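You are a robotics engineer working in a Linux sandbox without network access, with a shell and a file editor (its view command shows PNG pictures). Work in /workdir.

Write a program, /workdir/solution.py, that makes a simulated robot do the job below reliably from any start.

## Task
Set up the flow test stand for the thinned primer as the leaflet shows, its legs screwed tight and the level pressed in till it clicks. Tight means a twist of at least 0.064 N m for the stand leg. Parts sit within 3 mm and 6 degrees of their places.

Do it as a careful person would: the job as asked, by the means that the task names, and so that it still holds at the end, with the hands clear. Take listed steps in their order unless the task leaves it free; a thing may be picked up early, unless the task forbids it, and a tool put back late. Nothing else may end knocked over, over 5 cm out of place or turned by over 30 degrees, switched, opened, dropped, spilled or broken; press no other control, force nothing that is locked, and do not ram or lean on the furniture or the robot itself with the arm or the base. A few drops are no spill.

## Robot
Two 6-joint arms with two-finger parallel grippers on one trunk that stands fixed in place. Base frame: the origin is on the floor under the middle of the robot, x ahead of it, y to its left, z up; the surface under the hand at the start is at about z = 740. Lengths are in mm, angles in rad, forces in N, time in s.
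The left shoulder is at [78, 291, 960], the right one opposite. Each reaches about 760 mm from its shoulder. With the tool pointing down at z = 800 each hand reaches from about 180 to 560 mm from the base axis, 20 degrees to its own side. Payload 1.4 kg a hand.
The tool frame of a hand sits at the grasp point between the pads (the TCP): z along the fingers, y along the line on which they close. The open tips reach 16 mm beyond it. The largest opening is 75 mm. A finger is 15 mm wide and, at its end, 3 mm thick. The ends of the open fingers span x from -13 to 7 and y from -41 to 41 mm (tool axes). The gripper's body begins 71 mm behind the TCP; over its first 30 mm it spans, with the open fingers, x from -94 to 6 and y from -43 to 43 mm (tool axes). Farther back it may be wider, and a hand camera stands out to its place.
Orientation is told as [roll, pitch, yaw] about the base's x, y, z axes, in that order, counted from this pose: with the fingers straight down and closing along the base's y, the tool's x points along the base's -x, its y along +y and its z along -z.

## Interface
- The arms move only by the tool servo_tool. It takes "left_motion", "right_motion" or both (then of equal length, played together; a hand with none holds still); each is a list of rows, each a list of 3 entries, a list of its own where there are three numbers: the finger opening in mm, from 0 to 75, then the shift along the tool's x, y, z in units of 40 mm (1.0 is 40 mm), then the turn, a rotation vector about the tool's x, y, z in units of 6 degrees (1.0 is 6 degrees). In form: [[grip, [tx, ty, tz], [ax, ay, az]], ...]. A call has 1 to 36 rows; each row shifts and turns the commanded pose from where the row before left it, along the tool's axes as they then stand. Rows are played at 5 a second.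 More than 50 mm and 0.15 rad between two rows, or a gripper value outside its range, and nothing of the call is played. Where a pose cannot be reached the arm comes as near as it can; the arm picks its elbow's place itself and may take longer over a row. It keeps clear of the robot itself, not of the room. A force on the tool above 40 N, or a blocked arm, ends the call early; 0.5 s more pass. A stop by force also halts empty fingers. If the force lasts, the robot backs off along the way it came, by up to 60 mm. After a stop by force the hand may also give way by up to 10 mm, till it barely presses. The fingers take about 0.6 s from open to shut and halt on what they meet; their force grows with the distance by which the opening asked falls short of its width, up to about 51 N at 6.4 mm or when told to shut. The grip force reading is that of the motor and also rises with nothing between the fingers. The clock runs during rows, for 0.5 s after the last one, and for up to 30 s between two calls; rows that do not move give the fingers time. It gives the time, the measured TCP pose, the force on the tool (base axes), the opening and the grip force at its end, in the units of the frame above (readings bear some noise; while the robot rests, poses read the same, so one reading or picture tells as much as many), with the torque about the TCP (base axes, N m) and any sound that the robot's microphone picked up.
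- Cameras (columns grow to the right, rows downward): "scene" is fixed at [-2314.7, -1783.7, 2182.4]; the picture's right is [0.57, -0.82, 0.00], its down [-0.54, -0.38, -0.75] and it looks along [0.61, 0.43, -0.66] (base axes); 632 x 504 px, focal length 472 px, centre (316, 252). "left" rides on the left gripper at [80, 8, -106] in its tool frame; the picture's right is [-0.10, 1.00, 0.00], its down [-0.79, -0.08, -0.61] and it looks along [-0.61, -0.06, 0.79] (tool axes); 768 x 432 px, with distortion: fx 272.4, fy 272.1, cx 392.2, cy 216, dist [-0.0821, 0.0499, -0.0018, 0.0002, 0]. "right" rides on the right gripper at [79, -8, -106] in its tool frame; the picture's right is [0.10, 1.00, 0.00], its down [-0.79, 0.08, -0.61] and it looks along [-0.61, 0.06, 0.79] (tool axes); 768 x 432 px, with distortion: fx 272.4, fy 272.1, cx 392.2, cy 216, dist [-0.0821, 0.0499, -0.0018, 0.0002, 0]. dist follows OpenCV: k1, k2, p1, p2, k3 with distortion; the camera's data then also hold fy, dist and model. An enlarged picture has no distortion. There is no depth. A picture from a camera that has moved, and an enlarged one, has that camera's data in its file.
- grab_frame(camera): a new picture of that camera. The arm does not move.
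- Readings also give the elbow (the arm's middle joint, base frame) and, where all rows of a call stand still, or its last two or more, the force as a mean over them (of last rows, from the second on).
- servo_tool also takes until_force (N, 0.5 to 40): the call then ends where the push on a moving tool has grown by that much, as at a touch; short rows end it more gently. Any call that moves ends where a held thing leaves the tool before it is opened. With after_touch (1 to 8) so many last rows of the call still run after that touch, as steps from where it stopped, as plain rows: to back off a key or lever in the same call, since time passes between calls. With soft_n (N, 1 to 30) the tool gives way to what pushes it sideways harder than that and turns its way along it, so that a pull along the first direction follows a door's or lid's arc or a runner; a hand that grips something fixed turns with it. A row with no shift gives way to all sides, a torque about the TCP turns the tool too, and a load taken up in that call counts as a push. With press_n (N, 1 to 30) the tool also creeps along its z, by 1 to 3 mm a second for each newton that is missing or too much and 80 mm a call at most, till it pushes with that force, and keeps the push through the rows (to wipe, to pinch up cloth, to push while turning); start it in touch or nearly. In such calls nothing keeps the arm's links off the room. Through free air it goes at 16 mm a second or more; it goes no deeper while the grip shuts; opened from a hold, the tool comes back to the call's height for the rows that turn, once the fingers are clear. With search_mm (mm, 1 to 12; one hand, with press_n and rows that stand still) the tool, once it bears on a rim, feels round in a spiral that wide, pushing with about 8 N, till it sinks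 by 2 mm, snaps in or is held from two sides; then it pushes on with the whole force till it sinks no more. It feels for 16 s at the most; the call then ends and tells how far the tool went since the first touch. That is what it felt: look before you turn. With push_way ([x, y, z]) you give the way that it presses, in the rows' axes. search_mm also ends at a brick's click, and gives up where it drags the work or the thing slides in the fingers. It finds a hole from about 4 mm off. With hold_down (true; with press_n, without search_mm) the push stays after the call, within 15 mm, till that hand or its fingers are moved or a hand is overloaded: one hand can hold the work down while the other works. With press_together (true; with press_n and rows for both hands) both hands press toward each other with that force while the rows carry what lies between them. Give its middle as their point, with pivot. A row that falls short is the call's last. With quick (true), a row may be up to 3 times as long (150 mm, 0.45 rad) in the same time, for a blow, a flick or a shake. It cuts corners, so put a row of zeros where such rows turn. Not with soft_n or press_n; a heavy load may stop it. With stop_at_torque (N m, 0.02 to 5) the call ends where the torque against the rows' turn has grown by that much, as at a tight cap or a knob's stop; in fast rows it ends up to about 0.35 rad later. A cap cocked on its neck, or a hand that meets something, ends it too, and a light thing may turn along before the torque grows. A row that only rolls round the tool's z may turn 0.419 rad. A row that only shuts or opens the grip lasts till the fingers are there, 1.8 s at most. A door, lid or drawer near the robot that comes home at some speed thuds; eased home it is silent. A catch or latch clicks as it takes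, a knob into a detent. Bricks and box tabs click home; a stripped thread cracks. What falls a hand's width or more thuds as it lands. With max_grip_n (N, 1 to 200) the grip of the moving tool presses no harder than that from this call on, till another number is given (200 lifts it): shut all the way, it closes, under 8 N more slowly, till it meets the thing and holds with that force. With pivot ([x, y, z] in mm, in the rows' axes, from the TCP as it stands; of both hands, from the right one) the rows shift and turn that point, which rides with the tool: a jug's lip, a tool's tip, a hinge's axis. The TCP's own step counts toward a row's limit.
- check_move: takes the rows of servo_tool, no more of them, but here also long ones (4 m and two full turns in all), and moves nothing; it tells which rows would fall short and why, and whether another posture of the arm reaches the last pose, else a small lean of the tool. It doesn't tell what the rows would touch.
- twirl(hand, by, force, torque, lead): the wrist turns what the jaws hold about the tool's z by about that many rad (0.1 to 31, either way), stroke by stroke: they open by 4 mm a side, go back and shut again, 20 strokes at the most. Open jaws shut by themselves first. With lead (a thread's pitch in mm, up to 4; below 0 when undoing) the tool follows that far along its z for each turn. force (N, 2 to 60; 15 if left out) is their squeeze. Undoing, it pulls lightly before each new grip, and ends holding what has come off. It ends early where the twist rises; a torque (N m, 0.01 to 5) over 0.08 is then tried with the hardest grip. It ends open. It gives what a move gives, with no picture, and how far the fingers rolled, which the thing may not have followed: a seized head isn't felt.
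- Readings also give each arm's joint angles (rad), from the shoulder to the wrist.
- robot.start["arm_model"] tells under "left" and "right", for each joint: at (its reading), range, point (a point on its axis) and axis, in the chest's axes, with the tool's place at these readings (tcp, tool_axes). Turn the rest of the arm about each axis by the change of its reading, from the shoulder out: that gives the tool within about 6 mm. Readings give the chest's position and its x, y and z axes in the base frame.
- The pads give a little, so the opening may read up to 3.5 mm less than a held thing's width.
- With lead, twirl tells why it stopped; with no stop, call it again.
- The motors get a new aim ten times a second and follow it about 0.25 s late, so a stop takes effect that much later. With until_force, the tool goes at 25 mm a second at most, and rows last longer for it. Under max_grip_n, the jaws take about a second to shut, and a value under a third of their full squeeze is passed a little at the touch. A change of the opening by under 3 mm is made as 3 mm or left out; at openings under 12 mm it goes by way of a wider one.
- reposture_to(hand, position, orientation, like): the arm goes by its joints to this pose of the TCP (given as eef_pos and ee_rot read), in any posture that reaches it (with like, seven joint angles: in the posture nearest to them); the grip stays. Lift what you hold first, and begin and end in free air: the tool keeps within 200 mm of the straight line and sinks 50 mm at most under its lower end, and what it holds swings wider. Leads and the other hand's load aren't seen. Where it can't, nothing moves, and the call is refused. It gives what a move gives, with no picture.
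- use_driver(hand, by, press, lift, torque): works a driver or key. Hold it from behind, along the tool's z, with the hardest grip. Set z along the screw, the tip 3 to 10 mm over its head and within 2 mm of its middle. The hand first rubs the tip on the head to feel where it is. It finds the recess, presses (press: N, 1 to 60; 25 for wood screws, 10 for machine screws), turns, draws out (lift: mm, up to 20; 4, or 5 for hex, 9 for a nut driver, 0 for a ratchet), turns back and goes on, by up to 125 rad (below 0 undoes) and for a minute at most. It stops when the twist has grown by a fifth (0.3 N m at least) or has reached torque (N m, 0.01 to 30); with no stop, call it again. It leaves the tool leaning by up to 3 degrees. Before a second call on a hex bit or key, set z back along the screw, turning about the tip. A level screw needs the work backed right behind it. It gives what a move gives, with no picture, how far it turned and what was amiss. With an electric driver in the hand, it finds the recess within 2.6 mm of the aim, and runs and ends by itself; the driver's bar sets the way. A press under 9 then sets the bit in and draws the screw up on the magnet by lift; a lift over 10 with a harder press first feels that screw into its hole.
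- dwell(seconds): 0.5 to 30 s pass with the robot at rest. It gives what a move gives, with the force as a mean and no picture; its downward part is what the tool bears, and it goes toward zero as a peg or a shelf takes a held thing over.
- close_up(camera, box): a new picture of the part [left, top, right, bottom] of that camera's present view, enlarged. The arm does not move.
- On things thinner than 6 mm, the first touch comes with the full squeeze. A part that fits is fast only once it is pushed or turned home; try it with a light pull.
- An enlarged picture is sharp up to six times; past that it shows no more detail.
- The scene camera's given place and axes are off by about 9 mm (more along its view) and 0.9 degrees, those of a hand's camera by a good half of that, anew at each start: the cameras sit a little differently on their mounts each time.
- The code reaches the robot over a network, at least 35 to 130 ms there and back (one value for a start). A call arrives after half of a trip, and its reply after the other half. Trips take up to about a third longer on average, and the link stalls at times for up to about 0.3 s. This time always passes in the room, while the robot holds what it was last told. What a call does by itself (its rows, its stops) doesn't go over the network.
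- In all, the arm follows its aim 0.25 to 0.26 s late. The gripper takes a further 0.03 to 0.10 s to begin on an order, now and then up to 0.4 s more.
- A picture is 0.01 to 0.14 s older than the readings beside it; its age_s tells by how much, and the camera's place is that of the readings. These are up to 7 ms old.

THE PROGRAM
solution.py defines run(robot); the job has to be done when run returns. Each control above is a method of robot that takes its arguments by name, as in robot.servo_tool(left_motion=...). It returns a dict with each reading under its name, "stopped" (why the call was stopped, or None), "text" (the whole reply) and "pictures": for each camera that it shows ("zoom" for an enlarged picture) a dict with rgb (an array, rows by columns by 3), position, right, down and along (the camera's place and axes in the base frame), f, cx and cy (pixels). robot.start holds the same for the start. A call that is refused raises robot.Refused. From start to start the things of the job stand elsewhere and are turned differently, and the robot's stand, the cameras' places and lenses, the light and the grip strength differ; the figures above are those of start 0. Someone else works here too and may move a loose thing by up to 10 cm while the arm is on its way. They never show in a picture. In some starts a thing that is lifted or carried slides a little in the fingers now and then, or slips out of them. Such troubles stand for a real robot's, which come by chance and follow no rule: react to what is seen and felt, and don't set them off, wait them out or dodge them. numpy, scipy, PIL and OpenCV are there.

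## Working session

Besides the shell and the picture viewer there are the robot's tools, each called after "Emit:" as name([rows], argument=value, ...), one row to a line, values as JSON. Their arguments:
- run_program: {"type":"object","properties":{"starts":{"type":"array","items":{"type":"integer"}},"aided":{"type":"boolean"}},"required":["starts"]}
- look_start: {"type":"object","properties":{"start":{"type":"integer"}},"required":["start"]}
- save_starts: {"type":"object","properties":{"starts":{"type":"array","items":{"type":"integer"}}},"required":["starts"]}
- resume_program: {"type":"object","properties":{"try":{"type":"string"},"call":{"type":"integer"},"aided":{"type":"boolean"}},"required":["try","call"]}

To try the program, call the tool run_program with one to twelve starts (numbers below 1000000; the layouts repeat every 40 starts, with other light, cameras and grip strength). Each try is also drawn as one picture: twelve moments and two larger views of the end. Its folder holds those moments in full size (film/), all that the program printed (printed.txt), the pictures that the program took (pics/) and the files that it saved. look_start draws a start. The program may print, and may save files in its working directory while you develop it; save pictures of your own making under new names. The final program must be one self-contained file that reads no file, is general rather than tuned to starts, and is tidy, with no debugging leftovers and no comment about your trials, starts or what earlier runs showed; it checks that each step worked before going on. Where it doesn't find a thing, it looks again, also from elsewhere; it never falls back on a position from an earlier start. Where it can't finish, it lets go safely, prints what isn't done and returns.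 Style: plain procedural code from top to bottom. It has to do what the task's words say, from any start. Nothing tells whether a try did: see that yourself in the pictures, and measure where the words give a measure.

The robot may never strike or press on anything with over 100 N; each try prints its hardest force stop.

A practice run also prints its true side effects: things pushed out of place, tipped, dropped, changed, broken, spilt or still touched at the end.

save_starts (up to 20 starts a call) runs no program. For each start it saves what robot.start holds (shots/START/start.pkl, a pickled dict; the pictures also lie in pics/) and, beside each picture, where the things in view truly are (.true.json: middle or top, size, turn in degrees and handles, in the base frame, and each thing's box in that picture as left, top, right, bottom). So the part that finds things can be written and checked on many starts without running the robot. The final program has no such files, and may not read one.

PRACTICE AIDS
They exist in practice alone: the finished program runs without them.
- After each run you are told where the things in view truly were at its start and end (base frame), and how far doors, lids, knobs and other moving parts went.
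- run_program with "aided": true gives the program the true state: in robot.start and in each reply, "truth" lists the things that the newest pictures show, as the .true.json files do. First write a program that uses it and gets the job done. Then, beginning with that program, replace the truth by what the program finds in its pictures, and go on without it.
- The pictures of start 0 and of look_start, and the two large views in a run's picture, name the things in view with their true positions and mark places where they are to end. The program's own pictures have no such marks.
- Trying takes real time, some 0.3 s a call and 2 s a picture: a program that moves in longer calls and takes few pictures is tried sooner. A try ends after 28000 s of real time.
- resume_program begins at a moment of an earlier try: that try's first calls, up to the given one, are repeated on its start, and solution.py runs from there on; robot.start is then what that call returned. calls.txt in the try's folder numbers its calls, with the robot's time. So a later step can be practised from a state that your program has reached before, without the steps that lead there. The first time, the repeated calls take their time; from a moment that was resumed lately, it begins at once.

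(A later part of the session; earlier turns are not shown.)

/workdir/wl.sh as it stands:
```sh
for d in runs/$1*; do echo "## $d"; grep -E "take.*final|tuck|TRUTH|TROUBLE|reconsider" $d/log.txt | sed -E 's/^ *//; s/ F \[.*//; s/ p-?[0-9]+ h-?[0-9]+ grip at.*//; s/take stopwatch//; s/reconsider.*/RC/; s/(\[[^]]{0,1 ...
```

Emit:
run_program(starts=[60,66,62,63,56,59], aided=true)

```text
start 60: the program ran to its end; ended at 549 s after 350 calls; force stops 0; side effects: none; picture: runs/063_start60/film.png
truly, at the start (base frame, mm): catch beaker middle [466.0, 372.0, 770.0], turned -72.0 degrees; cup ring middle [540.0, 240.0, 763.0], turned -90.0 degrees; flow cup middle [315.0, -119.0, 773.0], turned -122.0 degrees; paint sieve middle [508.0, -283.0, 754.0], turned -105.0 degrees; stopwatch middle [409.0, -84.0, 749.0], turned -178.0 degrees; stand leg middle [380.0, 290.0, 808.0], turned -90.0 degrees; stand leg middle [380.0, 240.0, 808.0], turned -90.0 degrees; stand leg middle [380.0, 190.0, 808.0], turned -90.0 degrees; bubble level middle [393.0, 115.0, 750.0], turned -88.0 degrees
truly, at the end (base frame, mm): catch beaker middle [466.0, 372.0, 770.0], turned -72.0 degrees; cup ring middle [540.0, 240.0, 763.0], turned -90.0 degrees; flow cup middle [315.0, -119.0, 773.0], turned -122.0 degrees; paint sieve middle [508.0, -283.0, 754.0], turned -105.0 degrees; stopwatch middle [534.0, -55.0, 761.0], turned -90.0 degrees; stand leg middle [380.0, 290.0, 808.0], turned -90.0 degrees; stand leg middle [380.0, 240.0, 808.0], turned -90.0 degrees; stand leg middle [380.0, 190.0, 808.0], turned -90.0 degrees; bubble level middle [393.0, 115.0, 750.0], turned -88.0 degrees; leaflet middle [814.0, -18.0, 873.0], turned -91.0 degrees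; air cap middle [450.0, -405.0, 767.0], turned -90.0 degrees; air filter middle [535.0, -425.0, 767.0], turned -90.0 degrees; nozzle seal middle [375.0, -410.0, 757.0], turned -90.0 degrees; filter cover middle [610.0, -450.0, 756.0], turned -90.0 degrees; air baffle middle [450.0, -475.0, 752.0], turned -90.0 degrees; valve stem middle [375.0, -480.0, 773.0], turned -90.0 degrees

start 66: the program ran to its end; ended at 515 s after 333 calls; force stops 0; side effects: none; picture: runs/063_start66/film.png
truly, at the start (base frame, mm): catch beaker middle [364.0, -16.0, 770.0], turned 44.0 degrees; cup ring middle [540.0, 190.0, 763.0], turned -90.0 degrees; flow cup middle [625.0, -355.0, 773.0], turned 173.0 degrees; paint sieve middle [334.0, -132.0, 754.0], turned -127.0 degrees; stopwatch middle [545.0, -373.0, 749.0], turned 83.0 degrees; stand leg middle [380.0, 240.0, 808.0], turned -90.0 degrees; stand leg middle [380.0, 190.0, 808.0], turned -90.0 degrees; stand leg middle [380.0, 140.0, 808.0], turned -90.0 degrees; bubble level middle [391.0, 69.0, 750.0], turned 132.0 degrees; nozzle seal middle [375.0, -460.0, 757.0], turned -90.0 degrees; air cap middle [450.0, -455.0, 767.0], turned -90.0 degrees; valve stem middle [375.0, -530.0, 773.0], turned -90.0 degrees; air filter middle [535.0, -475.0, 767.0], turned -90.0 degrees; air baffle middle [450.0, -525.0, 752.0], turned -90.0 degrees; valve spring middle [375.0, -595.0, 764.0], turned -90.0 degrees
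truly, at the end (base frame, mm): catch beaker middle [364.0, -16.0, 770.0], turned 44.0 degrees; cup ring middle [540.0, 190.0, 763.0], turned -90.0 degrees; flow cup middle [625.0, -355.0, 773.0], turned 173.0 degrees; paint sieve middle [334.0, -132.0, 754.0], turned -127.0 degrees; stopwatch middle [535.0, -105.0, 761.0], turned -90.0 degrees; stand leg middle [380.0, 240.0, 808.0], turned -90.0 degrees; stand leg middle [380.0, 190.0, 808.0], turned -90.0 degrees; stand leg middle [380.0, 140.0, 808.0], turned -90.0 degrees; bubble level middle [391.0, 69.0, 750.0], turned 132.0 degrees; leaflet middle [790.0, 40.0, 873.0], turned -97.0 degrees; air cap middle [450.0, -455.0, 767.0], turned -90.0 degrees; air filter middle [535.0, -475.0, 767.0], turned -90.0 degrees; nozzle seal middle [375.0, -460.0, 757.0], turned -90.0 degrees; filter cover middle [610.0, -500.0, 756.0], turned -90.0 degrees; air baffle middle [450.0, -525.0, 752.0], turned -90.0 degrees; valve stem middle [375.0, -530.0, 773.0], turned -90.0 degrees

start 62: the program ran to its end; ended at 399 s after 276 calls; force stops 0; side effects: none; picture: runs/063_start62/film.png
truly, at the start (base frame, mm): catch beaker middle [303.0, -4.0, 770.0], turned 17.0 degrees; cup ring middle [440.0, 190.0, 763.0], turned -90.0 degrees; flow cup middle [406.0, -302.0, 773.0], turned -113.0 degrees; paint sieve middle [285.0, -353.0, 754.0], turned -153.0 degrees; stopwatch middle [243.0, -138.0, 749.0], turned -14.0 degrees; stand leg middle [280.0, 240.0, 808.0], turned -90.0 degrees; stand leg middle [280.0, 190.0, 808.0], turned -90.0 degrees; stand leg middle [280.0, 140.0, 808.0], turned -90.0 degrees; bubble level middle [308.0, -75.0, 750.0], turned 54.0 degrees; air cap middle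 [350.0, -455.0, 767.0], turned -90.0 degrees; nozzle seal middle [275.0, -460.0, 757.0], turned -90.0 degrees; air filter middle [435.0, -475.0, 767.0], turned -90.0 degrees; valve stem middle [275.0, -530.0, 773.0], turned -90.0 degrees; air baffle middle [350.0, -525.0, 752.0], turned -90.0 degrees; filter cover middle [510.0, -500.0, 756.0], turned -90.0 degrees; leaflet middle [695.0, -91.0, 873.0], turned -92.0 degrees
truly, at the end (base frame, mm): catch beaker middle [303.0, -4.0, 770.0], turned 17.0 degrees; cup ring middle [440.0, 190.0, 763.0], turned -90.0 degrees; flow cup middle [406.0, -302.0, 773.0], turned -113.0 degrees; paint sieve middle [285.0, -353.0, 754.0], turned -153.0 degrees; stopwatch middle [436.0, -105.0, 761.0], turned -89.0 degrees; stand leg middle [280.0, 240.0, 808.0], turned -90.0 degrees; stand leg middle [280.0, 190.0, 808.0], turned -90.0 degrees; stand leg middle [280.0, 140.0, 808.0], turned -90.0 degrees; bubble level middle [308.0, -75.0, 750.0], turned 54.0 degrees; air filter middle [435.0, -475.0, 767.0], turned -90.0 degrees; air cap middle [350.0, -455.0, 767.0], turned -90.0 degrees; filter cover middle [510.0, -500.0, 756.0], turned -90.0 degrees; nozzle seal middle [275.0, -460.0, 757.0], turned -90.0 degrees; air baffle middle [350.0, -525.0, 752.0], turned -90.0 degrees; valve stem middle [275.0, -530.0, 773.0], turned -90.0 degrees; ring nut middle [435.0, -570.0, 760.0], turned -90.0 degrees

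start 63: the program ran to its end; ended at 668 s after 436 calls; force stops 0; side effects: none; picture: runs/063_start63/film.png
truly, at the start (base frame, mm): catch beaker middle [400.0, 39.0, 770.0], turned -26.0 degrees; cup ring middle [590.0, 190.0, 763.0], turned -90.0 degrees; flow cup middle [647.0, -171.0, 773.0], turned 11.0 degrees; paint sieve middle [479.0, -186.0, 758.0], turned 179.0 degrees; stopwatch middle [472.0, -60.0, 749.0], turned -175.0 degrees; stand leg middle [430.0, 240.0, 808.0], turned -90.0 degrees; stand leg middle [430.0, 190.0, 808.0], turned -90.0 degrees; stand leg middle [430.0, 140.0, 808.0], turned -90.0 degrees; bubble level middle [483.0, -379.0, 750.0], turned 175.0 degrees; nozzle seal middle [425.0, -460.0, 757.0], turned -90.0 degrees; air cap middle [500.0, -455.0, 767.0], turned -90.0 degrees
truly, at the end (base frame, mm): catch beaker middle [400.0, 39.0, 770.0], turned -26.0 degrees; cup ring middle [590.0, 190.0, 763.0], turned -90.0 degrees; flow cup middle [647.0, -171.0, 773.0], turned 11.0 degrees; paint sieve middle [479.0, -186.0, 758.0], turned 179.0 degrees; stopwatch middle [585.0, -105.0, 761.0], turned -89.0 degrees; stand leg middle [430.0, 240.0, 808.0], turned -90.0 degrees; stand leg middle [430.0, 190.0, 808.0], turned -90.0 degrees; stand leg middle [430.0, 140.0, 808.0], turned -90.0 degrees; bubble level middle [483.0, -379.0, 750.0], turned 175.0 degrees; leaflet middle [809.0, -135.0, 873.0], turned -88.0 degrees; air cap middle [500.0, -455.0, 767.0], turned -90.0 degrees; air filter middle [585.0, -475.0, 767.0], turned -90.0 degrees; nozzle seal middle [425.0, -460.0, 757.0], turned -90.0 degrees; filter cover middle [660.0, -500.0, 756.0], turned -90.0 degrees; air baffle middle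 [500.0, -525.0, 752.0], turned -90.0 degrees; valve stem middle [425.0, -530.0, 773.0], turned -90.0 degrees

start 56: the program ran to its end; ended at 461 s after 235 calls; force stops 0; side effects: none; picture: runs/063_start56/film.png
truly, at the start (base frame, mm): catch beaker middle [479.0, 120.0, 770.0], turned -38.0 degrees; cup ring middle [590.0, 340.0, 763.0], turned -90.0 degrees; flow cup middle [544.0, -31.0, 767.0], turned 105.0 degrees; paint sieve middle [544.0, -198.0, 754.0], turned 166.0 degrees; stopwatch middle [440.0, 15.0, 749.0], turned 3.0 degrees; stand leg middle [430.0, 390.0, 808.0], turned -90.0 degrees; stand leg middle [430.0, 340.0, 808.0], turned -90.0 degrees; stand leg middle [430.0, 290.0, 808.0], turned -90.0 degrees; bubble level middle [366.0, -145.0, 750.0], turned -176.0 degrees; nozzle seal middle [425.0, -310.0, 757.0], turned -90.0 degrees; air cap middle [500.0, -305.0, 767.0], turned -90.0 degrees; valve stem middle [425.0, -380.0, 773.0], turned -90.0 degrees; air baffle middle [500.0, -375.0, 752.0], turned -90.0 degrees; air filter middle [585.0, -325.0, 767.0], turned -90.0 degrees; valve spring middle [425.0, -445.0, 764.0], turned -90.0 degrees; paint nozzle middle [500.0, -445.0, 767.0], turned -90.0 degrees
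truly, at the end (base frame, mm): catch beaker middle [479.0, 120.0, 770.0], turned -38.0 degrees; cup ring middle [590.0, 340.0, 763.0], turned -90.0 degrees; flow cup middle [542.0, -32.0, 767.0], turned 110.0 degrees; paint sieve middle [544.0, -198.0, 754.0], turned 166.0 degrees; stopwatch middle [586.0, 44.0, 761.0], turned -90.0 degrees; stand leg middle [430.0, 390.0, 808.0], turned -90.0 degrees; stand leg middle [430.0, 340.0, 808.0], turned -90.0 degrees; stand leg middle [430.0, 290.0, 808.0], turned -90.0 degrees; bubble level middle [366.0, -145.0, 750.0], turned -176.0 degrees; air cap middle [500.0, -305.0, 767.0], turned -90.0 degrees; valve stem middle [425.0, -380.0, 773.0], turned -90.0 degrees; nozzle seal middle [425.0, -310.0, 757.0], turned -90.0 degrees; air baffle middle [500.0, -375.0, 752.0], turned -90.0 degrees; air filter middle [585.0, -325.0, 767.0], turned -90.0 degrees; valve spring middle [425.0, -445.0, 764.0], turned -90.0 degrees; paint nozzle middle [500.0, -445.0, 767.0], turned -90.0 degrees

start 59: the program ran to its end; ended at 977 s after 502 calls; force stops 0; side effects: none; picture: runs/063_start59/film.png
truly, at the start (base frame, mm): catch beaker middle [429.0, 63.0, 770.0], turned 16.0 degrees; cup ring middle [590.0, 240.0, 763.0], turned -90.0 degrees; flow cup middle [402.0, -45.0, 773.0], turned 64.0 degrees; paint sieve middle [631.0, -298.0, 754.0], turned -20.0 degrees; stopwatch middle [409.0, -307.0, 749.0], turned -65.0 degrees; stand leg middle [430.0, 290.0, 808.0], turned -90.0 degrees; stand leg middle [430.0, 240.0, 808.0], turned -90.0 degrees; stand leg middle [430.0, 190.0, 808.0], turned -90.0 degrees; bubble level middle [703.0, 23.0, 750.0], turned -169.0 degrees; nozzle seal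 middle [425.0, -410.0, 757.0], turned -90.0 degrees; air cap middle [500.0, -405.0, 767.0], turned -90.0 degrees; valve stem middle [425.0, -480.0, 773.0], turned -90.0 degrees; air baffle middle [500.0, -475.0, 752.0], turned -90.0 degrees
truly, at the end (base frame, mm): catch beaker middle [429.0, 63.0, 770.0], turned 16.0 degrees; cup ring middle [590.0, 240.0, 763.0], turned -90.0 degrees; flow cup middle [402.0, -45.0, 773.0], turned 64.0 degrees; paint sieve middle [631.0, -298.0, 754.0], turned -20.0 degrees; stopwatch middle [585.0, -55.0, 761.0], turned -91.0 degrees; stand leg middle [430.0, 290.0, 808.0], turned -90.0 degrees; stand leg middle [430.0, 240.0, 808.0], turned -90.0 degrees; stand leg middle [430.0, 190.0, 808.0], turned -90.0 degrees; bubble level middle [703.0, 23.0, 750.0], turned -169.0 degrees; leaflet middle [845.0, -33.0, 873.0], turned -87.0 degrees; air cap middle [500.0, -405.0, 767.0], turned -90.0 degrees; air filter middle [585.0, -425.0, 767.0], turned -90.0 degrees; nozzle seal middle [425.0, -410.0, 757.0], turned -90.0 degrees; filter cover middle [660.0, -450.0, 756.0], turned -90.0 degrees; air baffle middle [500.0, -475.0, 752.0], turned -90.0 degrees; valve stem middle [425.0, -480.0, 773.0], turned -90.0 degrees
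```

```bash
cd /workdir; bash wl.sh 063
```

```text
## runs/063_start56
 right 44|tuck True [-1 -1] p43 h0 [ 0.6 0.3 -2.5]|TRUTH [585.0, 44.0, 761.0] -90.00 near|!the right hand meets something on its way down c135 t296 |!the fingers missed the stopwatch c174 t360 |!the fingers missed the stopwatch c210 t421 |
## runs/063_start59
 right 44|!the right arm was stopped: stopped in row 8 (right hand): the held th
 right 44|!the right arm was stopped: stopped in row 11 (right hand): the held t|TRUTH [389.0, -301.0, 759.0] -31.00 NOT|TRUTH [393.0, -302.0, 770.0] -61.00 NOT|TRUTH [391.0, -301.0, 770.0] 30.00 NOT
 right 44|tuck True [ 1 -1] p35 h0 [ 1.3 0.5 -2.3]|TRUTH [586.0, -56.0, 761.0] -90.00 near|!the fingers missed the stopwatch c261 t518 |!the fingers missed the stopwatch c303 t593 |!the right arm was stopped: stopped in row 8 (right hand): the held th|RC|!the right hand meets something on its way down c387 t767 |RC|TRUTH [390.0, -301.0, 749.0] 60.00 NOT
 right 60|tuck True [-1 1] p-12 h-89 [ 0.3 0.2 -1.1 -0.2 0.2 0. ]|RC|TRUTH [585.0, -55.0, 761.0] -91.00 near|
## runs/063_start60
 right 60|tuck True [-1 1] p34 h90 [ 0.3 -1.3 -2.1]|TRUTH [535.0, -55.0, 761.0] -90.00 near
 right 60|tuck True [-1 1] p-12 h-89 [ 1.4 -1.3 -1.4 0.2 -0.4 -0. ]|TRUTH [535.0, -55.0, 761.0] -89.00 near
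 right 60|tuck True [-1 -1] p-18 h-90 [-0.1 1.3 -2.5]|RC|TRUTH [535.0, -54.0, 761.0] -89.00 near
 right 60|tuck True [-1 -1] p-17 h-90 [-0.9 0.7 -2.2 0.3 -0.3 0. ]|RC|TRUTH [534.0, -55.0, 761.0] -90.00 near|
## runs/063_start62
 right 44|tuck True [-1 -1] p6 h0 [-0.2 1. -2.3 0. 0.1 -0. ]|TRUTH [435.0, -104.0, 761.0] -91.00 near
 right 44|tuck True [-1 -1] p7 h0 [ 1.1 0.3 -2.9 0.2 -0.2 -0. ]|TRUTH [435.0, -105.0, 761.0] -89.00 near
 right 60|tuck True [1 1] p-1 h-90 [-0.3 -0.1 -1.5 -0.5 0.7 -0. ]|TRUTH [436.0, -105.0, 761.0] -89.00 near|!the fingers missed the stopwatch c251 t358 |
## runs/063_start63
 right 60|!the right hand meets something on its way down c57 t125 
 right 60|tuck False [-1 1] p32 h89 [-0.9 -0.6 0.]|tuck True [-1 1] p33 h89 [ 0.3 -2.2 -1.9]|TRUTH [585.0, -104.0, 761.0] -91.00 near
 right 44|tuck True [-1 -1] p26 h0 [ 1.1 0.3 -1.8]|TRUTH [585.0, -105.0, 761.0] -91.00 near
 right 44|tuck True [ 1 -1] p34 h0 [ 0.3 1.2 -2.1]|TRUTH [585.0, -104.0, 761.0] -90.00 near
 right 44|tuck True [-1 -1] p25 h0 [ 0.9 0.3 -0.4 0.3 -0. 0. ]|TRUTH [585.0, -105.0, 761.0] -89.00 near|
## runs/063_start66
TRUTH [401.0, -90.0, 749.0] -150.00 NOT
 right 44|tuck True [-1 -1] p17 h0 [ 0.3 1.7 -1.7]|TRUTH [534.0, -105.0, 761.0] -91.00 near|!the fingers missed the stopwatch c129 t210 
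 right 60|tuck True [-1 1] p-12 h-90 [ 0.2 -0.4 -1.6]|RC|TRUTH [535.0, -105.0, 761.0] -89.00 near
 right 60|tuck True [-1 1] p-12 h-89 [ 0.2 -0.6 -1. 0.3 0.1 -0. ]|TRUTH [535.0, -105.0, 761.0] -90.00 near|
```

```bash
cd /workdir; cat src/10_geometry.py src/20_drawings.py src/30_arms.py
```

```text
"""Sets up the flow test stand as its leaflet shows.

The hand cameras find everything by fitting drawings of the parts to the edges
in their pictures. The same fits show where the hands truly are, so each look
also corrects the arms' readings. Lengths are in mm, angles in rad. Poses are
4 x 4 frames in the bench frame: its origin lies on the bench top under the
beaker's seat, with x away from the robot, y to the left and z up.
"""
from contextlib import suppress
from itertools import chain, islice, product

import cv2
import numpy as np
from numpy.linalg import inv, norm
from scipy.spatial import ConvexHull
from scipy.spatial.transform import Rotation

X, Y, Z = np.eye(3)
HANDS = ("left", "right")
DICE = np.random.default_rng(0)


# ---------------------------------------------------------------- frames

def shift(x=0.0, y=0.0, z=0.0):
    place = np.stack(np.broadcast_arrays(x, y, z), -1)
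    T = np.tile(np.eye(4), place.shape[:-1] + (1, 1))
    T[..., :3, 3] = place
    return T


def spin(axis, angle):
    """Frames turned about the x (0), y (1) or z (2) axis."""
    T = np.tile(np.eye(4), np.shape(angle) + (1, 1))
    i, j = (axis + 1) % 3, (axis + 2) % 3
    T[..., i, i] = T[..., j, j] = np.cos(angle)
    T[..., j, i] = np.sin(angle)
    T[..., i, j] = -np.sin(angle)
    return T


def motion(step, about=np.zeros(3)):
    """The frame that turns by the vector step[3:] about a point and shifts by step[:3]."""
    T = np.eye(4)
    T[:3, :3] = cv2.Rodrigues(np.array(step[3:], float))[0]
    T[:3, 3] = about + step[:3] - T[:3, :3] @ about
    return T


def step_between(A, B):
    """The shift and turn that take frame A to frame B."""
    turn = Rotation.from_matrix(B[:3, :3] @ A[:3, :3].T).as_rotvec()
    return np.r_[B[:3, 3] - A[:3, 3], turn]


def carry(T, points):
    return np.atleast_2d(points) @ np.swapaxes(T[..., :3, :3], -1, -2) + T[..., None, :3, 3]


def spread(place, turn):
    """Covariance of a step, from its deviations in mm and rad."""
    return np.diag(np.r_[np.ones(3) * place, np.ones(3) * turn] ** 2 + 1e-12)


def tilt(T):
    return np.arccos(np.clip(T[..., 2, 2], -1, 1))


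# ---------------------------------------------------------------- solids

def turned(profile, x=0.0, y=0.0, drawn=True):
    """A solid of revolution from its (radius, height) profile."""
    profile = np.array(profile, float)
    r = profile[:, 0].max()
    return dict(profile=profile, at=np.array([x, y, 0.0]), drawn=drawn,
                low=np.array([x - r, y - r, profile[:, 1].min()]),
                high=np.array([x + r, y + r, profile[:, 1].max()]))


def disc(r, z, x=0.0, y=0.0):
    return turned([(r, z), (0, z)], x, y)


def rod(r, z0, z1, x=0.0, y=0.0):
    return turned([(0, z0), (r, z0), (r, z1), (0, z1)], x, y, drawn=False)


def hull(corners, lines=(), bore=0.0):
    """A convex solid, drawn by the given lines, with a round hole through its middle."""
    corners = np.array(corners, float)
    planes = np.unique(ConvexHull(corners).equations.round(6), axis=0)
    return dict(corners=corners, planes=planes, lines=np.array(lines, float), bore=bore,
                drawn=len(lines) > 0, low=corners.min(0), high=corners.max(0))


def block(x0, x1, y0, y1, z0, z1, drawn=True, bore=0.0):
    corners = np.array([(x, y, z) for x in (x0, x1) for y in (y0, y1) for z in (z0, z1)])
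    lines = [corners[[i, i | bit]] for i in range(8) for bit in (1, 2, 4) if not i & bit]
    if z1 - z0 < 0.5:
        lines = [line for line in lines if line[:, 2].min() == z1]
    return hull(corners, lines if drawn else (), bore)


def along(a, b, pace):
    """Points and directions along a line."""
    length = norm(b - a)
    n = max(1, round(length / pace))
    return np.c_[a + np.outer((np.arange(n) + 0.5) / n, b - a), np.tile((b - a) / length, (n, 1))]


def outline(solid, eye, pace):
    """Points and directions along a solid's edges and its contour for that eye."""
    if "planes" in solid:
        return [along(a, b, pace) for a, b in solid["lines"]]
    at, profile = solid["at"], solid["profile"]
    e = eye - at
    curves = []
    for r, z in np.unique(profile[profile[:, 0] > 0], axis=0):
        a = np.linspace(0, 2 * np.pi, max(8, round(2 * np.pi * r / pace)), endpoint=False)
        c, s = np.cos(a), np.sin(a)
        curves.append(np.stack([at[0] + r * c, at[1] + r * s, z + 0 * a, -s, c, 0 * a], 1))
    for (r0, z0), (r1, z1) in zip(profile, profile[1:]):
        if z1 - z0 > 2:
            c = (r0 + (r1 - r0) / (z1 - z0) * (e[2] - z0)) / (np.hypot(e[0], e[1]) + 1e-9)
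            for side in (1, -1) if abs(c) < 1 else ():
                a = np.arctan2(e[1], e[0]) + side * np.arccos(c)
                out = np.array([np.cos(a), np.sin(a), 0])
                curves.append(along(at + r0 * out + z0 * Z, at + r1 * out + z1 * Z, pace))
    return curves


def hides(solid, eye, points):
    """Which of the points the solid hides from the eye."""
    ray = eye - points
    near = 0.3 / norm(ray, axis=1)
    with np.errstate(all="ignore"):
        if "planes" in solid:
            planes = solid["planes"]
            slope = ray @ planes[:, :3].T + 1e-12
            t = -(points @ planes[:, :3].T + planes[:, 3] + 0.03) / slope
            t0 = np.maximum(np.where(slope < 0, t, 0).max(1), 0.1 * near)
            t1 = np.minimum(np.where(slope > 0, t, 1).min(1), 1)
            middle = (solid["low"] + solid["high"]) / 2
            wide = [norm((points - middle + ray * t[:, None])[:, :2], axis=1) for t in (t0, t1)]
            return (t0 < t1) & (np.maximum(*wide) > solid["bore"] + 0.05)
        p = points - solid["at"]
        hit = np.zeros(len(p), bool)
        for (r0, z0), (r1, z1) in zip(solid["profile"], solid["profile"][1:]):
            if z0 == z1:
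                t = (z0 - p[:, 2]) / ray[:, 2]
                r = np.hypot(p[:, 0] + t * ray[:, 0], p[:, 1] + t * ray[:, 1])
                hit |= (t > near) & (t < 1) & ((r - r0) * (r - r1) < 0)
                continue
            k = (r1 - r0) / (z1 - z0)
            r, rise = r0 + k * (p[:, 2] - z0), k * ray[:, 2]
            a = ray[:, 0] ** 2 + ray[:, 1] ** 2 - rise ** 2
            b = p[:, 0] * ray[:, 0] + p[:, 1] * ray[:, 1] - r * rise
            root = np.sqrt(b * b - a * (p[:, 0] ** 2 + p[:, 1] ** 2 - r * r))
            for t in ((root - b) / a, (-root - b) / a):
                z = p[:, 2] + t * ray[:, 2]
                hit |= (t > near) & (t < 1) & ((z - z0) * (z - z1) < 0)
        return hit


def distance(solid, points):
    """How far the points lie outside the solid; negative within."""
    if "planes" in solid:
        outside = (points @ solid["planes"][:, :3].T + solid["planes"][:, 3]).max(1)
        if solid["bore"]:
            middle = (solid["low"] + solid["high"]) / 2
            outside = np.maximum(outside, solid["bore"] - norm((points - middle)[:, :2], axis=1))
        return outside
    r, z = norm((points - solid["at"])[:, :2], axis=1), points[:, 2]
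    least, within = np.full(len(r), np.inf), np.zeros(len(r), bool)
    for (r0, z0), (r1, z1) in zip(solid["profile"], solid["profile"][1:]):
        dr, dz = r1 - r0, z1 - z0
        t = np.clip(((r - r0) * dr + (z - z0) * dz) / (dr * dr + dz * dz), 0, 1)
        least = np.minimum(least, np.hypot(r - r0 - t * dr, z - z0 - t * dz))
        if dz:
            within ^= ((z0 > z) != (z1 > z)) & (r0 + dr * (z - z0) / dz > r)
    return np.where(within, -least, least)


def skin(solids, pace):
    """Points spread over the solids' surfaces."""
    points = []
    for solid in solids:
        if "planes" in solid:
            for a, b, c in solid["corners"][ConvexHull(solid["corners"]).simplices]:
                n = int(max(norm(b - a), norm(c - a), norm(c - b)) / pace * 2) + 1
                points += [a + (b - a) * i / n + (c - a) * j / n
                           for i in range(n + 1) for j in range(n + 1 - i)]
            continue
        for a, b in zip(solid["profile"], solid["profile"][1:]):
            for r, z in np.linspace(a, b, int(norm(b - a) / pace) + 2):
                turn = np.linspace(0, 2 * np.pi, int(2 * np.pi * r / pace) + 1, endpoint=False)
                points += list(solid["at"] + np.c_[r * np.cos(turn), r * np.sin(turn), z + 0 * turn])
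    points = np.array(points)
    points = points[np.argsort(-norm(points - points.mean(0), axis=1))]
    kept = points[np.unique(np.floor(points / pace), axis=0, return_index=True)[1]]
    return np.vstack([kept, points[ConvexHull(points).vertices]])


def hidden(things, eye, points):
    """Which of the points any of the things hides from the eye."""
    gone = np.zeros(len(points), bool)
    ray = points - eye
    ray /= norm(ray, axis=1)[:, None]
    for thing in things:
        back = inv(thing["T"])
        own_eye, own_points, own_ray = carry(back, eye)[0], carry(back, points), ray @ back[:3, :3].T
        for solid in thing["solids"]:
            middle, size = (solid["low"] + solid["high"]) / 2 - own_eye, solid["high"] - solid["low"]
            near = np.flatnonzero((middle @ middle - (own_ray @ middle) ** 2 < size @ size / 4) & ~gone)
            if len(near):
                gone[near] = hides(solid, own_eye, own_points[near])
    return gone


def clearance(T, points, things, enough):
    """For each frame, how far the points that ride on it keep from the things."""
    least = np.full(len(T), float(enough))
    middle = (points.min(0) + points.max(0)) / 2
    size = norm(points - middle, axis=1).max()
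    for thing in things:
        own = inv(thing["T"]) @ T
        centres = carry(own, middle)[:, 0]
        for solid in thing["solids"]:
            low, high = solid["low"], solid["high"]
            rows = np.flatnonzero(norm(centres - np.clip(centres, low, high), axis=1) < size + least)
            if len(rows):
                moved = carry(own[rows], points)
                near = np.nonzero(((moved > low - enough) & (moved < high + enough)).all(2))
                np.minimum.at(least, rows[near[0]], distance(solid, moved[near]))
    return least


# ---------------------------------------------------------------- drawings of the bench and the parts

PLATE_TOP, TRAY_TOP = 12.0, 6.0
STUDS = [(54.0, 0.0), (-22.82, 48.94), (-22.82, -48.94)]
SOCKET = (-48.0, 0.0)
BRACKETS = (5.1, -105.1)
LEG_PEGS, RING_REST = [(-150, 140), (-150, 190), (-150, 240)], (10, 190)


def board(x0, x1, y0, y1, low, top, screw_inset, screw_top):
    """A board that is screwed to the bench at its corners."""
    return [block(x0, x1, y0, y1, low, top)] + [
        disc(3.3, screw_top, x, y)
        for x in (x0 + screw_inset[0], x1 - screw_inset[0])
        for y in (y0 + screw_inset[1], y1 - screw_inset[1])]


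def holder(x, half, top, bore):
    return [block(x - half, x + half, -240 - half, -240 + half, TRAY_TOP, top, bore=bore),
            disc(bore, top, x, -240), disc(bore, TRAY_TOP, x, -240)]


BASE_PLATE = (
    board(-64.6, 79.5, -144.5, 79.5, 1.5, 11.1, (10.55, 11.5), 13.15)
    + [turned([(31.8, 12), (31.8, 19), (29, 19), (27, 17.15), (27, 12)])]
    + [turned([(3, 12), (3, 22.7), (2, 24.2), (0, 24.2)], x, y) for x, y in STUDS]
    + [block(-28.73, 39.02, y, y + 2.7, 12, 19.9) for y in (-131.02, -81.98)]
    + [block(x, x + 2.7, y, y + 11, 12, 19.9) for x in (-28.73, 36.32) for y in (-128.32, -92.98)])
LEG_TRAY = board(-185, 80, 110, 270, 1, 5.9, (8, 8), 7.15)
RESTS = [block(-30, 50, y - 4, y + 4, 6, 18, False) for y in (154, 226)] + [rod(3, 11, 15, *peg) for peg in LEG_PEGS]
HOLDER_STRIP = (board(-185, 80, -285, -195, 1, 5.9, (8, 8), 7.15)
                + holder(30, 32.7, 58, 25.7) + holder(-70, 29, 20, 22) + holder(-150, 17.7, 18, 4.6))
GUN_TRAY = board(-190, 115, -625, -420, 1, 5.9, (8, 8), 7.15)
BENCH_TOP = (-238, 445, -420, 440)
ROOM = [block(-238, 445, -1500, 440, -60, 0, False),
        block(-900, 500, 440, 500, -60, 900, False),
        block(445, 500, -1500, 440, -60, 900, False)]
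SPRAY_GUN = [block(-180, 105, -615, -432, 0, 62, False),
             block(-180, 350, -1200, -630, 0, 280, False),
             block(125, 350, -1000, -510, 0, 280, False)]
CHEST = [block(-200, 164, -420, 420, 835, 880, False), block(-200, 115, -110, 110, 300, 835, False),
         rod(70, 880, 970, 60, 300), rod(70, 880, 970, 60, -300), rod(60, 880, 1500)]
SHEET = [(-97.5, 210, 1), (-97.5, -210, 1), (36.5, -210, 266), (36.5, 210, 266)]
LEAFLET = [hull(SHEET + [(96.5, 210, 0), (96.5, -210, 0)], [(SHEET[i - 1], SHEET[i]) for i in range(4)]),
           block(-113, -97, -212, 212, 0, 0.6, False)]

LEG = [turned([(0, 13), (3.4, 13), (3.4, 0), (8, 0), (8, 13), (8, 80.8), (9, 80.8), (9, 110), (4, 110), (4, 122.5),
               (2.5, 124), (0, 124)])]
BEAKER = [turned([(0, 0), (26, 0), (26, 15), (26, 27), (26, 39), (26, 51), (26, 60), (24, 60), (24, 2), (0, 2)])]
CUP = [turned([(0, 0), (5.2, 0), (5.2, 6.5), (25, 22), (25, 50), (29, 50), (29, 66), (22.9, 66), (21.8, 65),
               (21.8, 23), (0, 9)])]
SIEVE = [turned([(0, 0), (19.9, 0), (22.2, 12), (29, 12), (29, 28), (26.9, 28), (18.4, 1.2), (0, 1.2)])]
LEVEL = [turned([(0, 0), (3.85, 0), (3.85, 8.5), (11, 8.5), (11, 19.9), (10.4, 20.6), (9, 21), (4, 21),
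                 (2.4, 21), (0, 21)])]
RING = ([turned([(25.7, 0), (68, 0), (68, 8), (25.7, 8), (25.7, 0)]),
         turned([(10.8, 8), (10.8, 10.7), (4.5, 10.7), (0, 10.7)], *SOCKET)]
        + [disc(4.6, 8, x, y) for x, y in STUDS])
WATCH = [hull([(sx * (30 - a), sy * (22 - b), 8.5 + sz * (8.5 - c))
               for sx in (1, -1) for sy in (1, -1) for sz in (1, -1)
               for a, b, c in ((0, 3, 3), (3, 0, 3), (3, 3, 0))],
              [line for side in (1, -1) for out, z in ((0.8, 15.6), (0.4, 2)) for line in (
                  [(side * (30 - out), y, z) for y in (-18, 18)], [(x, side * (22 - out), z) for x in (-26, 26)])]),
         block(3.5, 24.5, -18, 18, 17, 17.4), disc(5.5, 18, -14, 10), disc(5.5, 18, -14, -10)]

FINGER_EDGE = np.array([
    (5.95, 24.93, -54.45), (5.88, 19.88, -41.94), (5.88, 13.09, -25.98), (5.54, 7.39, -11.23),
    (5.66, 4.87, 3.02), (5.8, 2.66, 14.56), (4.93, 0.17, 15.37), (-3.1, 0, 14.99), (-8.05, 0, 11.1),
    (-17.46, 0, 0.95), (-30.97, 0.89, -14.03), (-44.06, 1.75, -29.46)])
FINGER_CUTS = [(16, -6, 2.9), (0, -19.5, 5.6), (-11, -29.5, 7.6), (-38, -58, 18.5), (-55, -96, 25.5), (-63, -96, 25.5)]
FINGER = [hull([(x, y, z) for z, back, thick in pair for x in (back, 6) for y in (0, thick)])
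          for pair in zip(FINGER_CUTS, FINGER_CUTS[1:])]
FINGER_EDGES = hull(FINGER[0]["corners"], list(zip(FINGER_EDGE, FINGER_EDGE[1:])))
PALM = [block(-95, 6, -43, 43, -87, -60, False), block(-96, -44, -22, 22, -108, -87, False),
        rod(31, -200, -87, -44)]
CAMERA = [block(-20, 75, -13, 13, -128, -116, False), block(68, 106, -24, 24, -141, -103, False)]


# ---------------------------------------------------------------- the arms, as read and as they truly stand

SHOULDERS = {"left": np.array([60.0, 300, 960]), "right": np.array([60.0, -300, 960])}
FLANGE = shift(166.3, 0, -44) @ spin(1, np.pi / 2)
JOINT_LOW = np.array([-2.5, -1.535, 0.035, -1.535, -1.535, -2.059])
JOINT_HIGH = np.array([2.5, 2.059, 3.054, 1.535, 1.535, 2.059])
JOINT_AXES = (2, 1, 1, 1, 2, 0)
FRICTION = np.array([0.004, 0.013, 0.011, 0.008, 0.007, 0.005])
BACKLASH = np.array([0.003, 0.0007, 0.0004, 0.0003, 0.0018, 0.0007])
STIFFNESS = np.array([80e3, 80e3, 80e3, 10e3, 10e3, 10e3])
FINGERTIP = shift(4, 0, 15.4)
TOOL_DOWN = np.diag([-1.0, 1, -1, 1])

# What may be wrong in one arm's readings: joint zeros, sag, play, its base and its hand.
ARM_ERRORS = np.r_[[0.04] * 6, [0.01] * 6, [0.0012] * 6, [1.0] * 3, [0.7] * 3, [0.004] * 3]
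ERRORS = np.r_[300, 300, 6, 0.002, 0.002, 0.5, ARM_ERRORS, ARM_ERRORS]

STATE = {}
ARMS = {}
THINGS = {}


def hand_pose(x, y, z, pitch, yaw):
    """A tool frame with the fingers leaning forward by pitch, toward the heading yaw."""
    return shift(x, y, z) @ spin(2, yaw) @ spin(1, -pitch) @ TOOL_DOWN


def links(hand, q):
    """The frames of the six joints and of the tool, in the robot's base frame."""
    q = np.asarray(q)
    offsets = (SHOULDERS[hand], (20, 0, 0), (264, 0, 0), (245, 0, 60), (74, 0, 0), (0, 0, 0))
    frames, T = [], np.eye(4)
    for j, (offset, axis) in enumerate(zip(offsets, JOINT_AXES)):
        T = T @ shift(*offset) @ spin(axis, q[..., j] - (np.pi / 2 if j == 1 else 0))
        frames.append(T)
    return frames + [T @ FLANGE]


def jacobian(frames):
    """How the tool shifts and turns with each joint."""
    axes = np.array([F[:3, axis] for F, axis in zip(frames, JOINT_AXES)])
    return np.c_[np.cross(axes, frames[6][:3, 3] - np.array([F[:3, 3] for F in frames[:6]])), axes].T


def joints(hand, T):
    """The joint angles for tool frames in the base frame, and their room to the nearest limit."""
    T = T @ inv(FLANGE)
    wrist = T[..., :3, 3] - SHOULDERS[hand]
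    swing = np.arctan2(wrist[..., 1], wrist[..., 0])
    M = spin(2, -swing) @ T
    dip = np.arctan2(-M[..., 2, 0], M[..., 0, 0])
    dip = (dip + np.pi / 2) % (2 * np.pi) - np.pi / 2
    out = np.hypot(wrist[..., 0], wrist[..., 1]) - 20 - 74 * np.cos(dip)
    down = -wrist[..., 2] - 74 * np.sin(dip)
    upper, fore, crank = 264, np.hypot(245, 60), np.arctan2(60, 245)
    stretch = (out ** 2 + down ** 2 - upper ** 2 - fore ** 2) / (2 * upper * fore)
    bend = np.arccos(np.clip(stretch, -1, 1))
    lift = np.arctan2(down, out) - np.arctan2(fore * np.sin(bend), upper + fore * np.cos(bend))
    q = np.stack([swing, lift + np.pi / 2, bend + crank, dip - lift - bend - crank,
                  np.arcsin(np.clip(M[..., 1, 0], -1, 1)), np.arctan2(-M[..., 1, 2], M[..., 1, 1])], -1)
    room = np.minimum(q - JOINT_LOW, JOINT_HIGH - q).min(-1)
    return q, np.minimum(room, 2 * (0.97 - stretch))


def arm_errors(hand):
    return slice(6, 33) if hand == "left" else slice(33, 60)


def levers(hand, q):
    """How much the arm's weight loads each joint."""
    frames = links(hand, q)
    mass = frames[6][..., :3, :] @ np.array([-44, 0, -110, 1])
    return np.stack([np.cross(mass - T[..., :3, 3], -Z / 400)[..., None, :] @ T[..., :3, axis, None]
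                     for T, axis in zip(frames, JOINT_AXES)], -1)[..., 0, 0, :]


def mounts(hand):
    """Where the arm's base stands in the bench frame, and the hand on its flange."""
    errors = STATE["errors"]
    own = errors[arm_errors(hand)]
    return STATE["base"] @ shift(*own[18:21]), motion(own[21:27])


def misread(hand, q, push):
    own = STATE["errors"][arm_errors(hand)]
    return own[:6] + own[6:12] * levers(hand, q) + (own[12:18] - BACKLASH) * push


def true_links(hand, q, push=0.0):
    """The frames of the joints and the tool in the bench frame, for joint angles as read."""
    base, mount = mounts(hand)
    frames = [base @ T for T in links(hand, q + misread(hand, q, push))]
    return frames[:6] + [frames[6] @ mount]


def true_joints(hand, T):
    """The joint angles, as they will be read, that bring the tool to frames in the bench frame."""
    base, mount = mounts(hand)
    q, room = joints(hand, inv(base) @ T @ inv(mount))
    q = q - misread(hand, q, 0.0)
    return q, np.minimum(room, np.minimum(q - JOINT_LOW, JOINT_HIGH - q).min(-1))


def pushing(hand):
    """Which way each motor leans against its joint's friction."""
    return np.clip((ARMS[hand]["aim"] - ARMS[hand]["q"]) / FRICTION, -1, 1)


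def tool(hand):
    """Where the tool is now: by the corrected readings and the last look from near this posture."""
    arm = ARMS[hand]
    T = true_links(hand, arm["q"], pushing(hand))[6]
    q, miss = arm["miss"]
    return motion(miss * np.exp(-4 * np.sum((arm["q"] - q) ** 2)), T[:3, 3]) @ T


def sensitivity(hand, q, push):
    """The tool's frame, and how it moves with each of the errors."""
    frames = true_links(hand, q, push)
    T, by_joint = frames[6], jacobian(frames)
    J = np.zeros((6, len(ERRORS)))
    J[:, :6] = np.eye(6)
    J[:3, 3:6] = np.cross(np.eye(3), T[:3, 3]).T
    J[:, arm_errors(hand)] = np.c_[by_joint, by_joint * levers(hand, q), by_joint * push,
                                   np.r_[STATE["base"][:3, :3], np.zeros((3, 3))], np.kron(np.eye(2), T[:3, :3])]
    return T, J


def calibrate():
    """Fits the robot's place and the errors of its readings to all sightings of the hands."""
    for _ in range(2):
        known = np.diag(ERRORS ** -2.0)
        pull = -known @ STATE["errors"]
        for hand, q, push, seen, doubt in STATE["sightings"]:
            T, J = sensitivity(hand, q, push)
            miss, weight = step_between(T, seen), inv(doubt + spread(0.4, 0.003))
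            weight /= 1 + (miss @ weight @ miss / 40 if len(STATE["sightings"]) > 8 else 0)
            known += J.T @ weight @ J
            pull += J.T @ weight @ miss
        STATE["doubt"] = inv(known)
        step = STATE["doubt"] @ pull
        STATE["errors"] += step
        STATE["base"] = motion(step[:6]) @ STATE["base"]


def tool_doubt(hand):
    """The covariance of the tool's pose as the corrected readings give it."""
    J = sensitivity(hand, ARMS[hand]["q"], pushing(hand))[1]
    return J @ STATE["doubt"] @ J.T + spread(0.8, 0.005)


def gripper(T, gap):
    """The hand with its fingers that far open, as things."""
    return [dict(solids=PALM + CAMERA, T=T)] + [
        dict(solids=FINGER, T=T @ np.diag([1, side, 1, 1]) @ shift(0, gap / 2, 0)) for side in (1, -1)]


def forearm(hand):
    """An arm's links and its hand, as things."""
    frames = true_links(hand, ARMS[hand]["q"])
    return [dict(solids=[block(-45, 310, -42, 42, -42, 42, False)], T=frames[1]),
            dict(solids=[block(-45, 285, -40, 40, -42, 98, False)], T=frames[2]),
            dict(solids=[block(-40, 110, -38, 38, -40, 105, False)], T=frames[3])
            ] + gripper(frames[6], ARMS[hand]["gap"])


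def other(hand):
    return HANDS[1 - HANDS.index(hand)]
```

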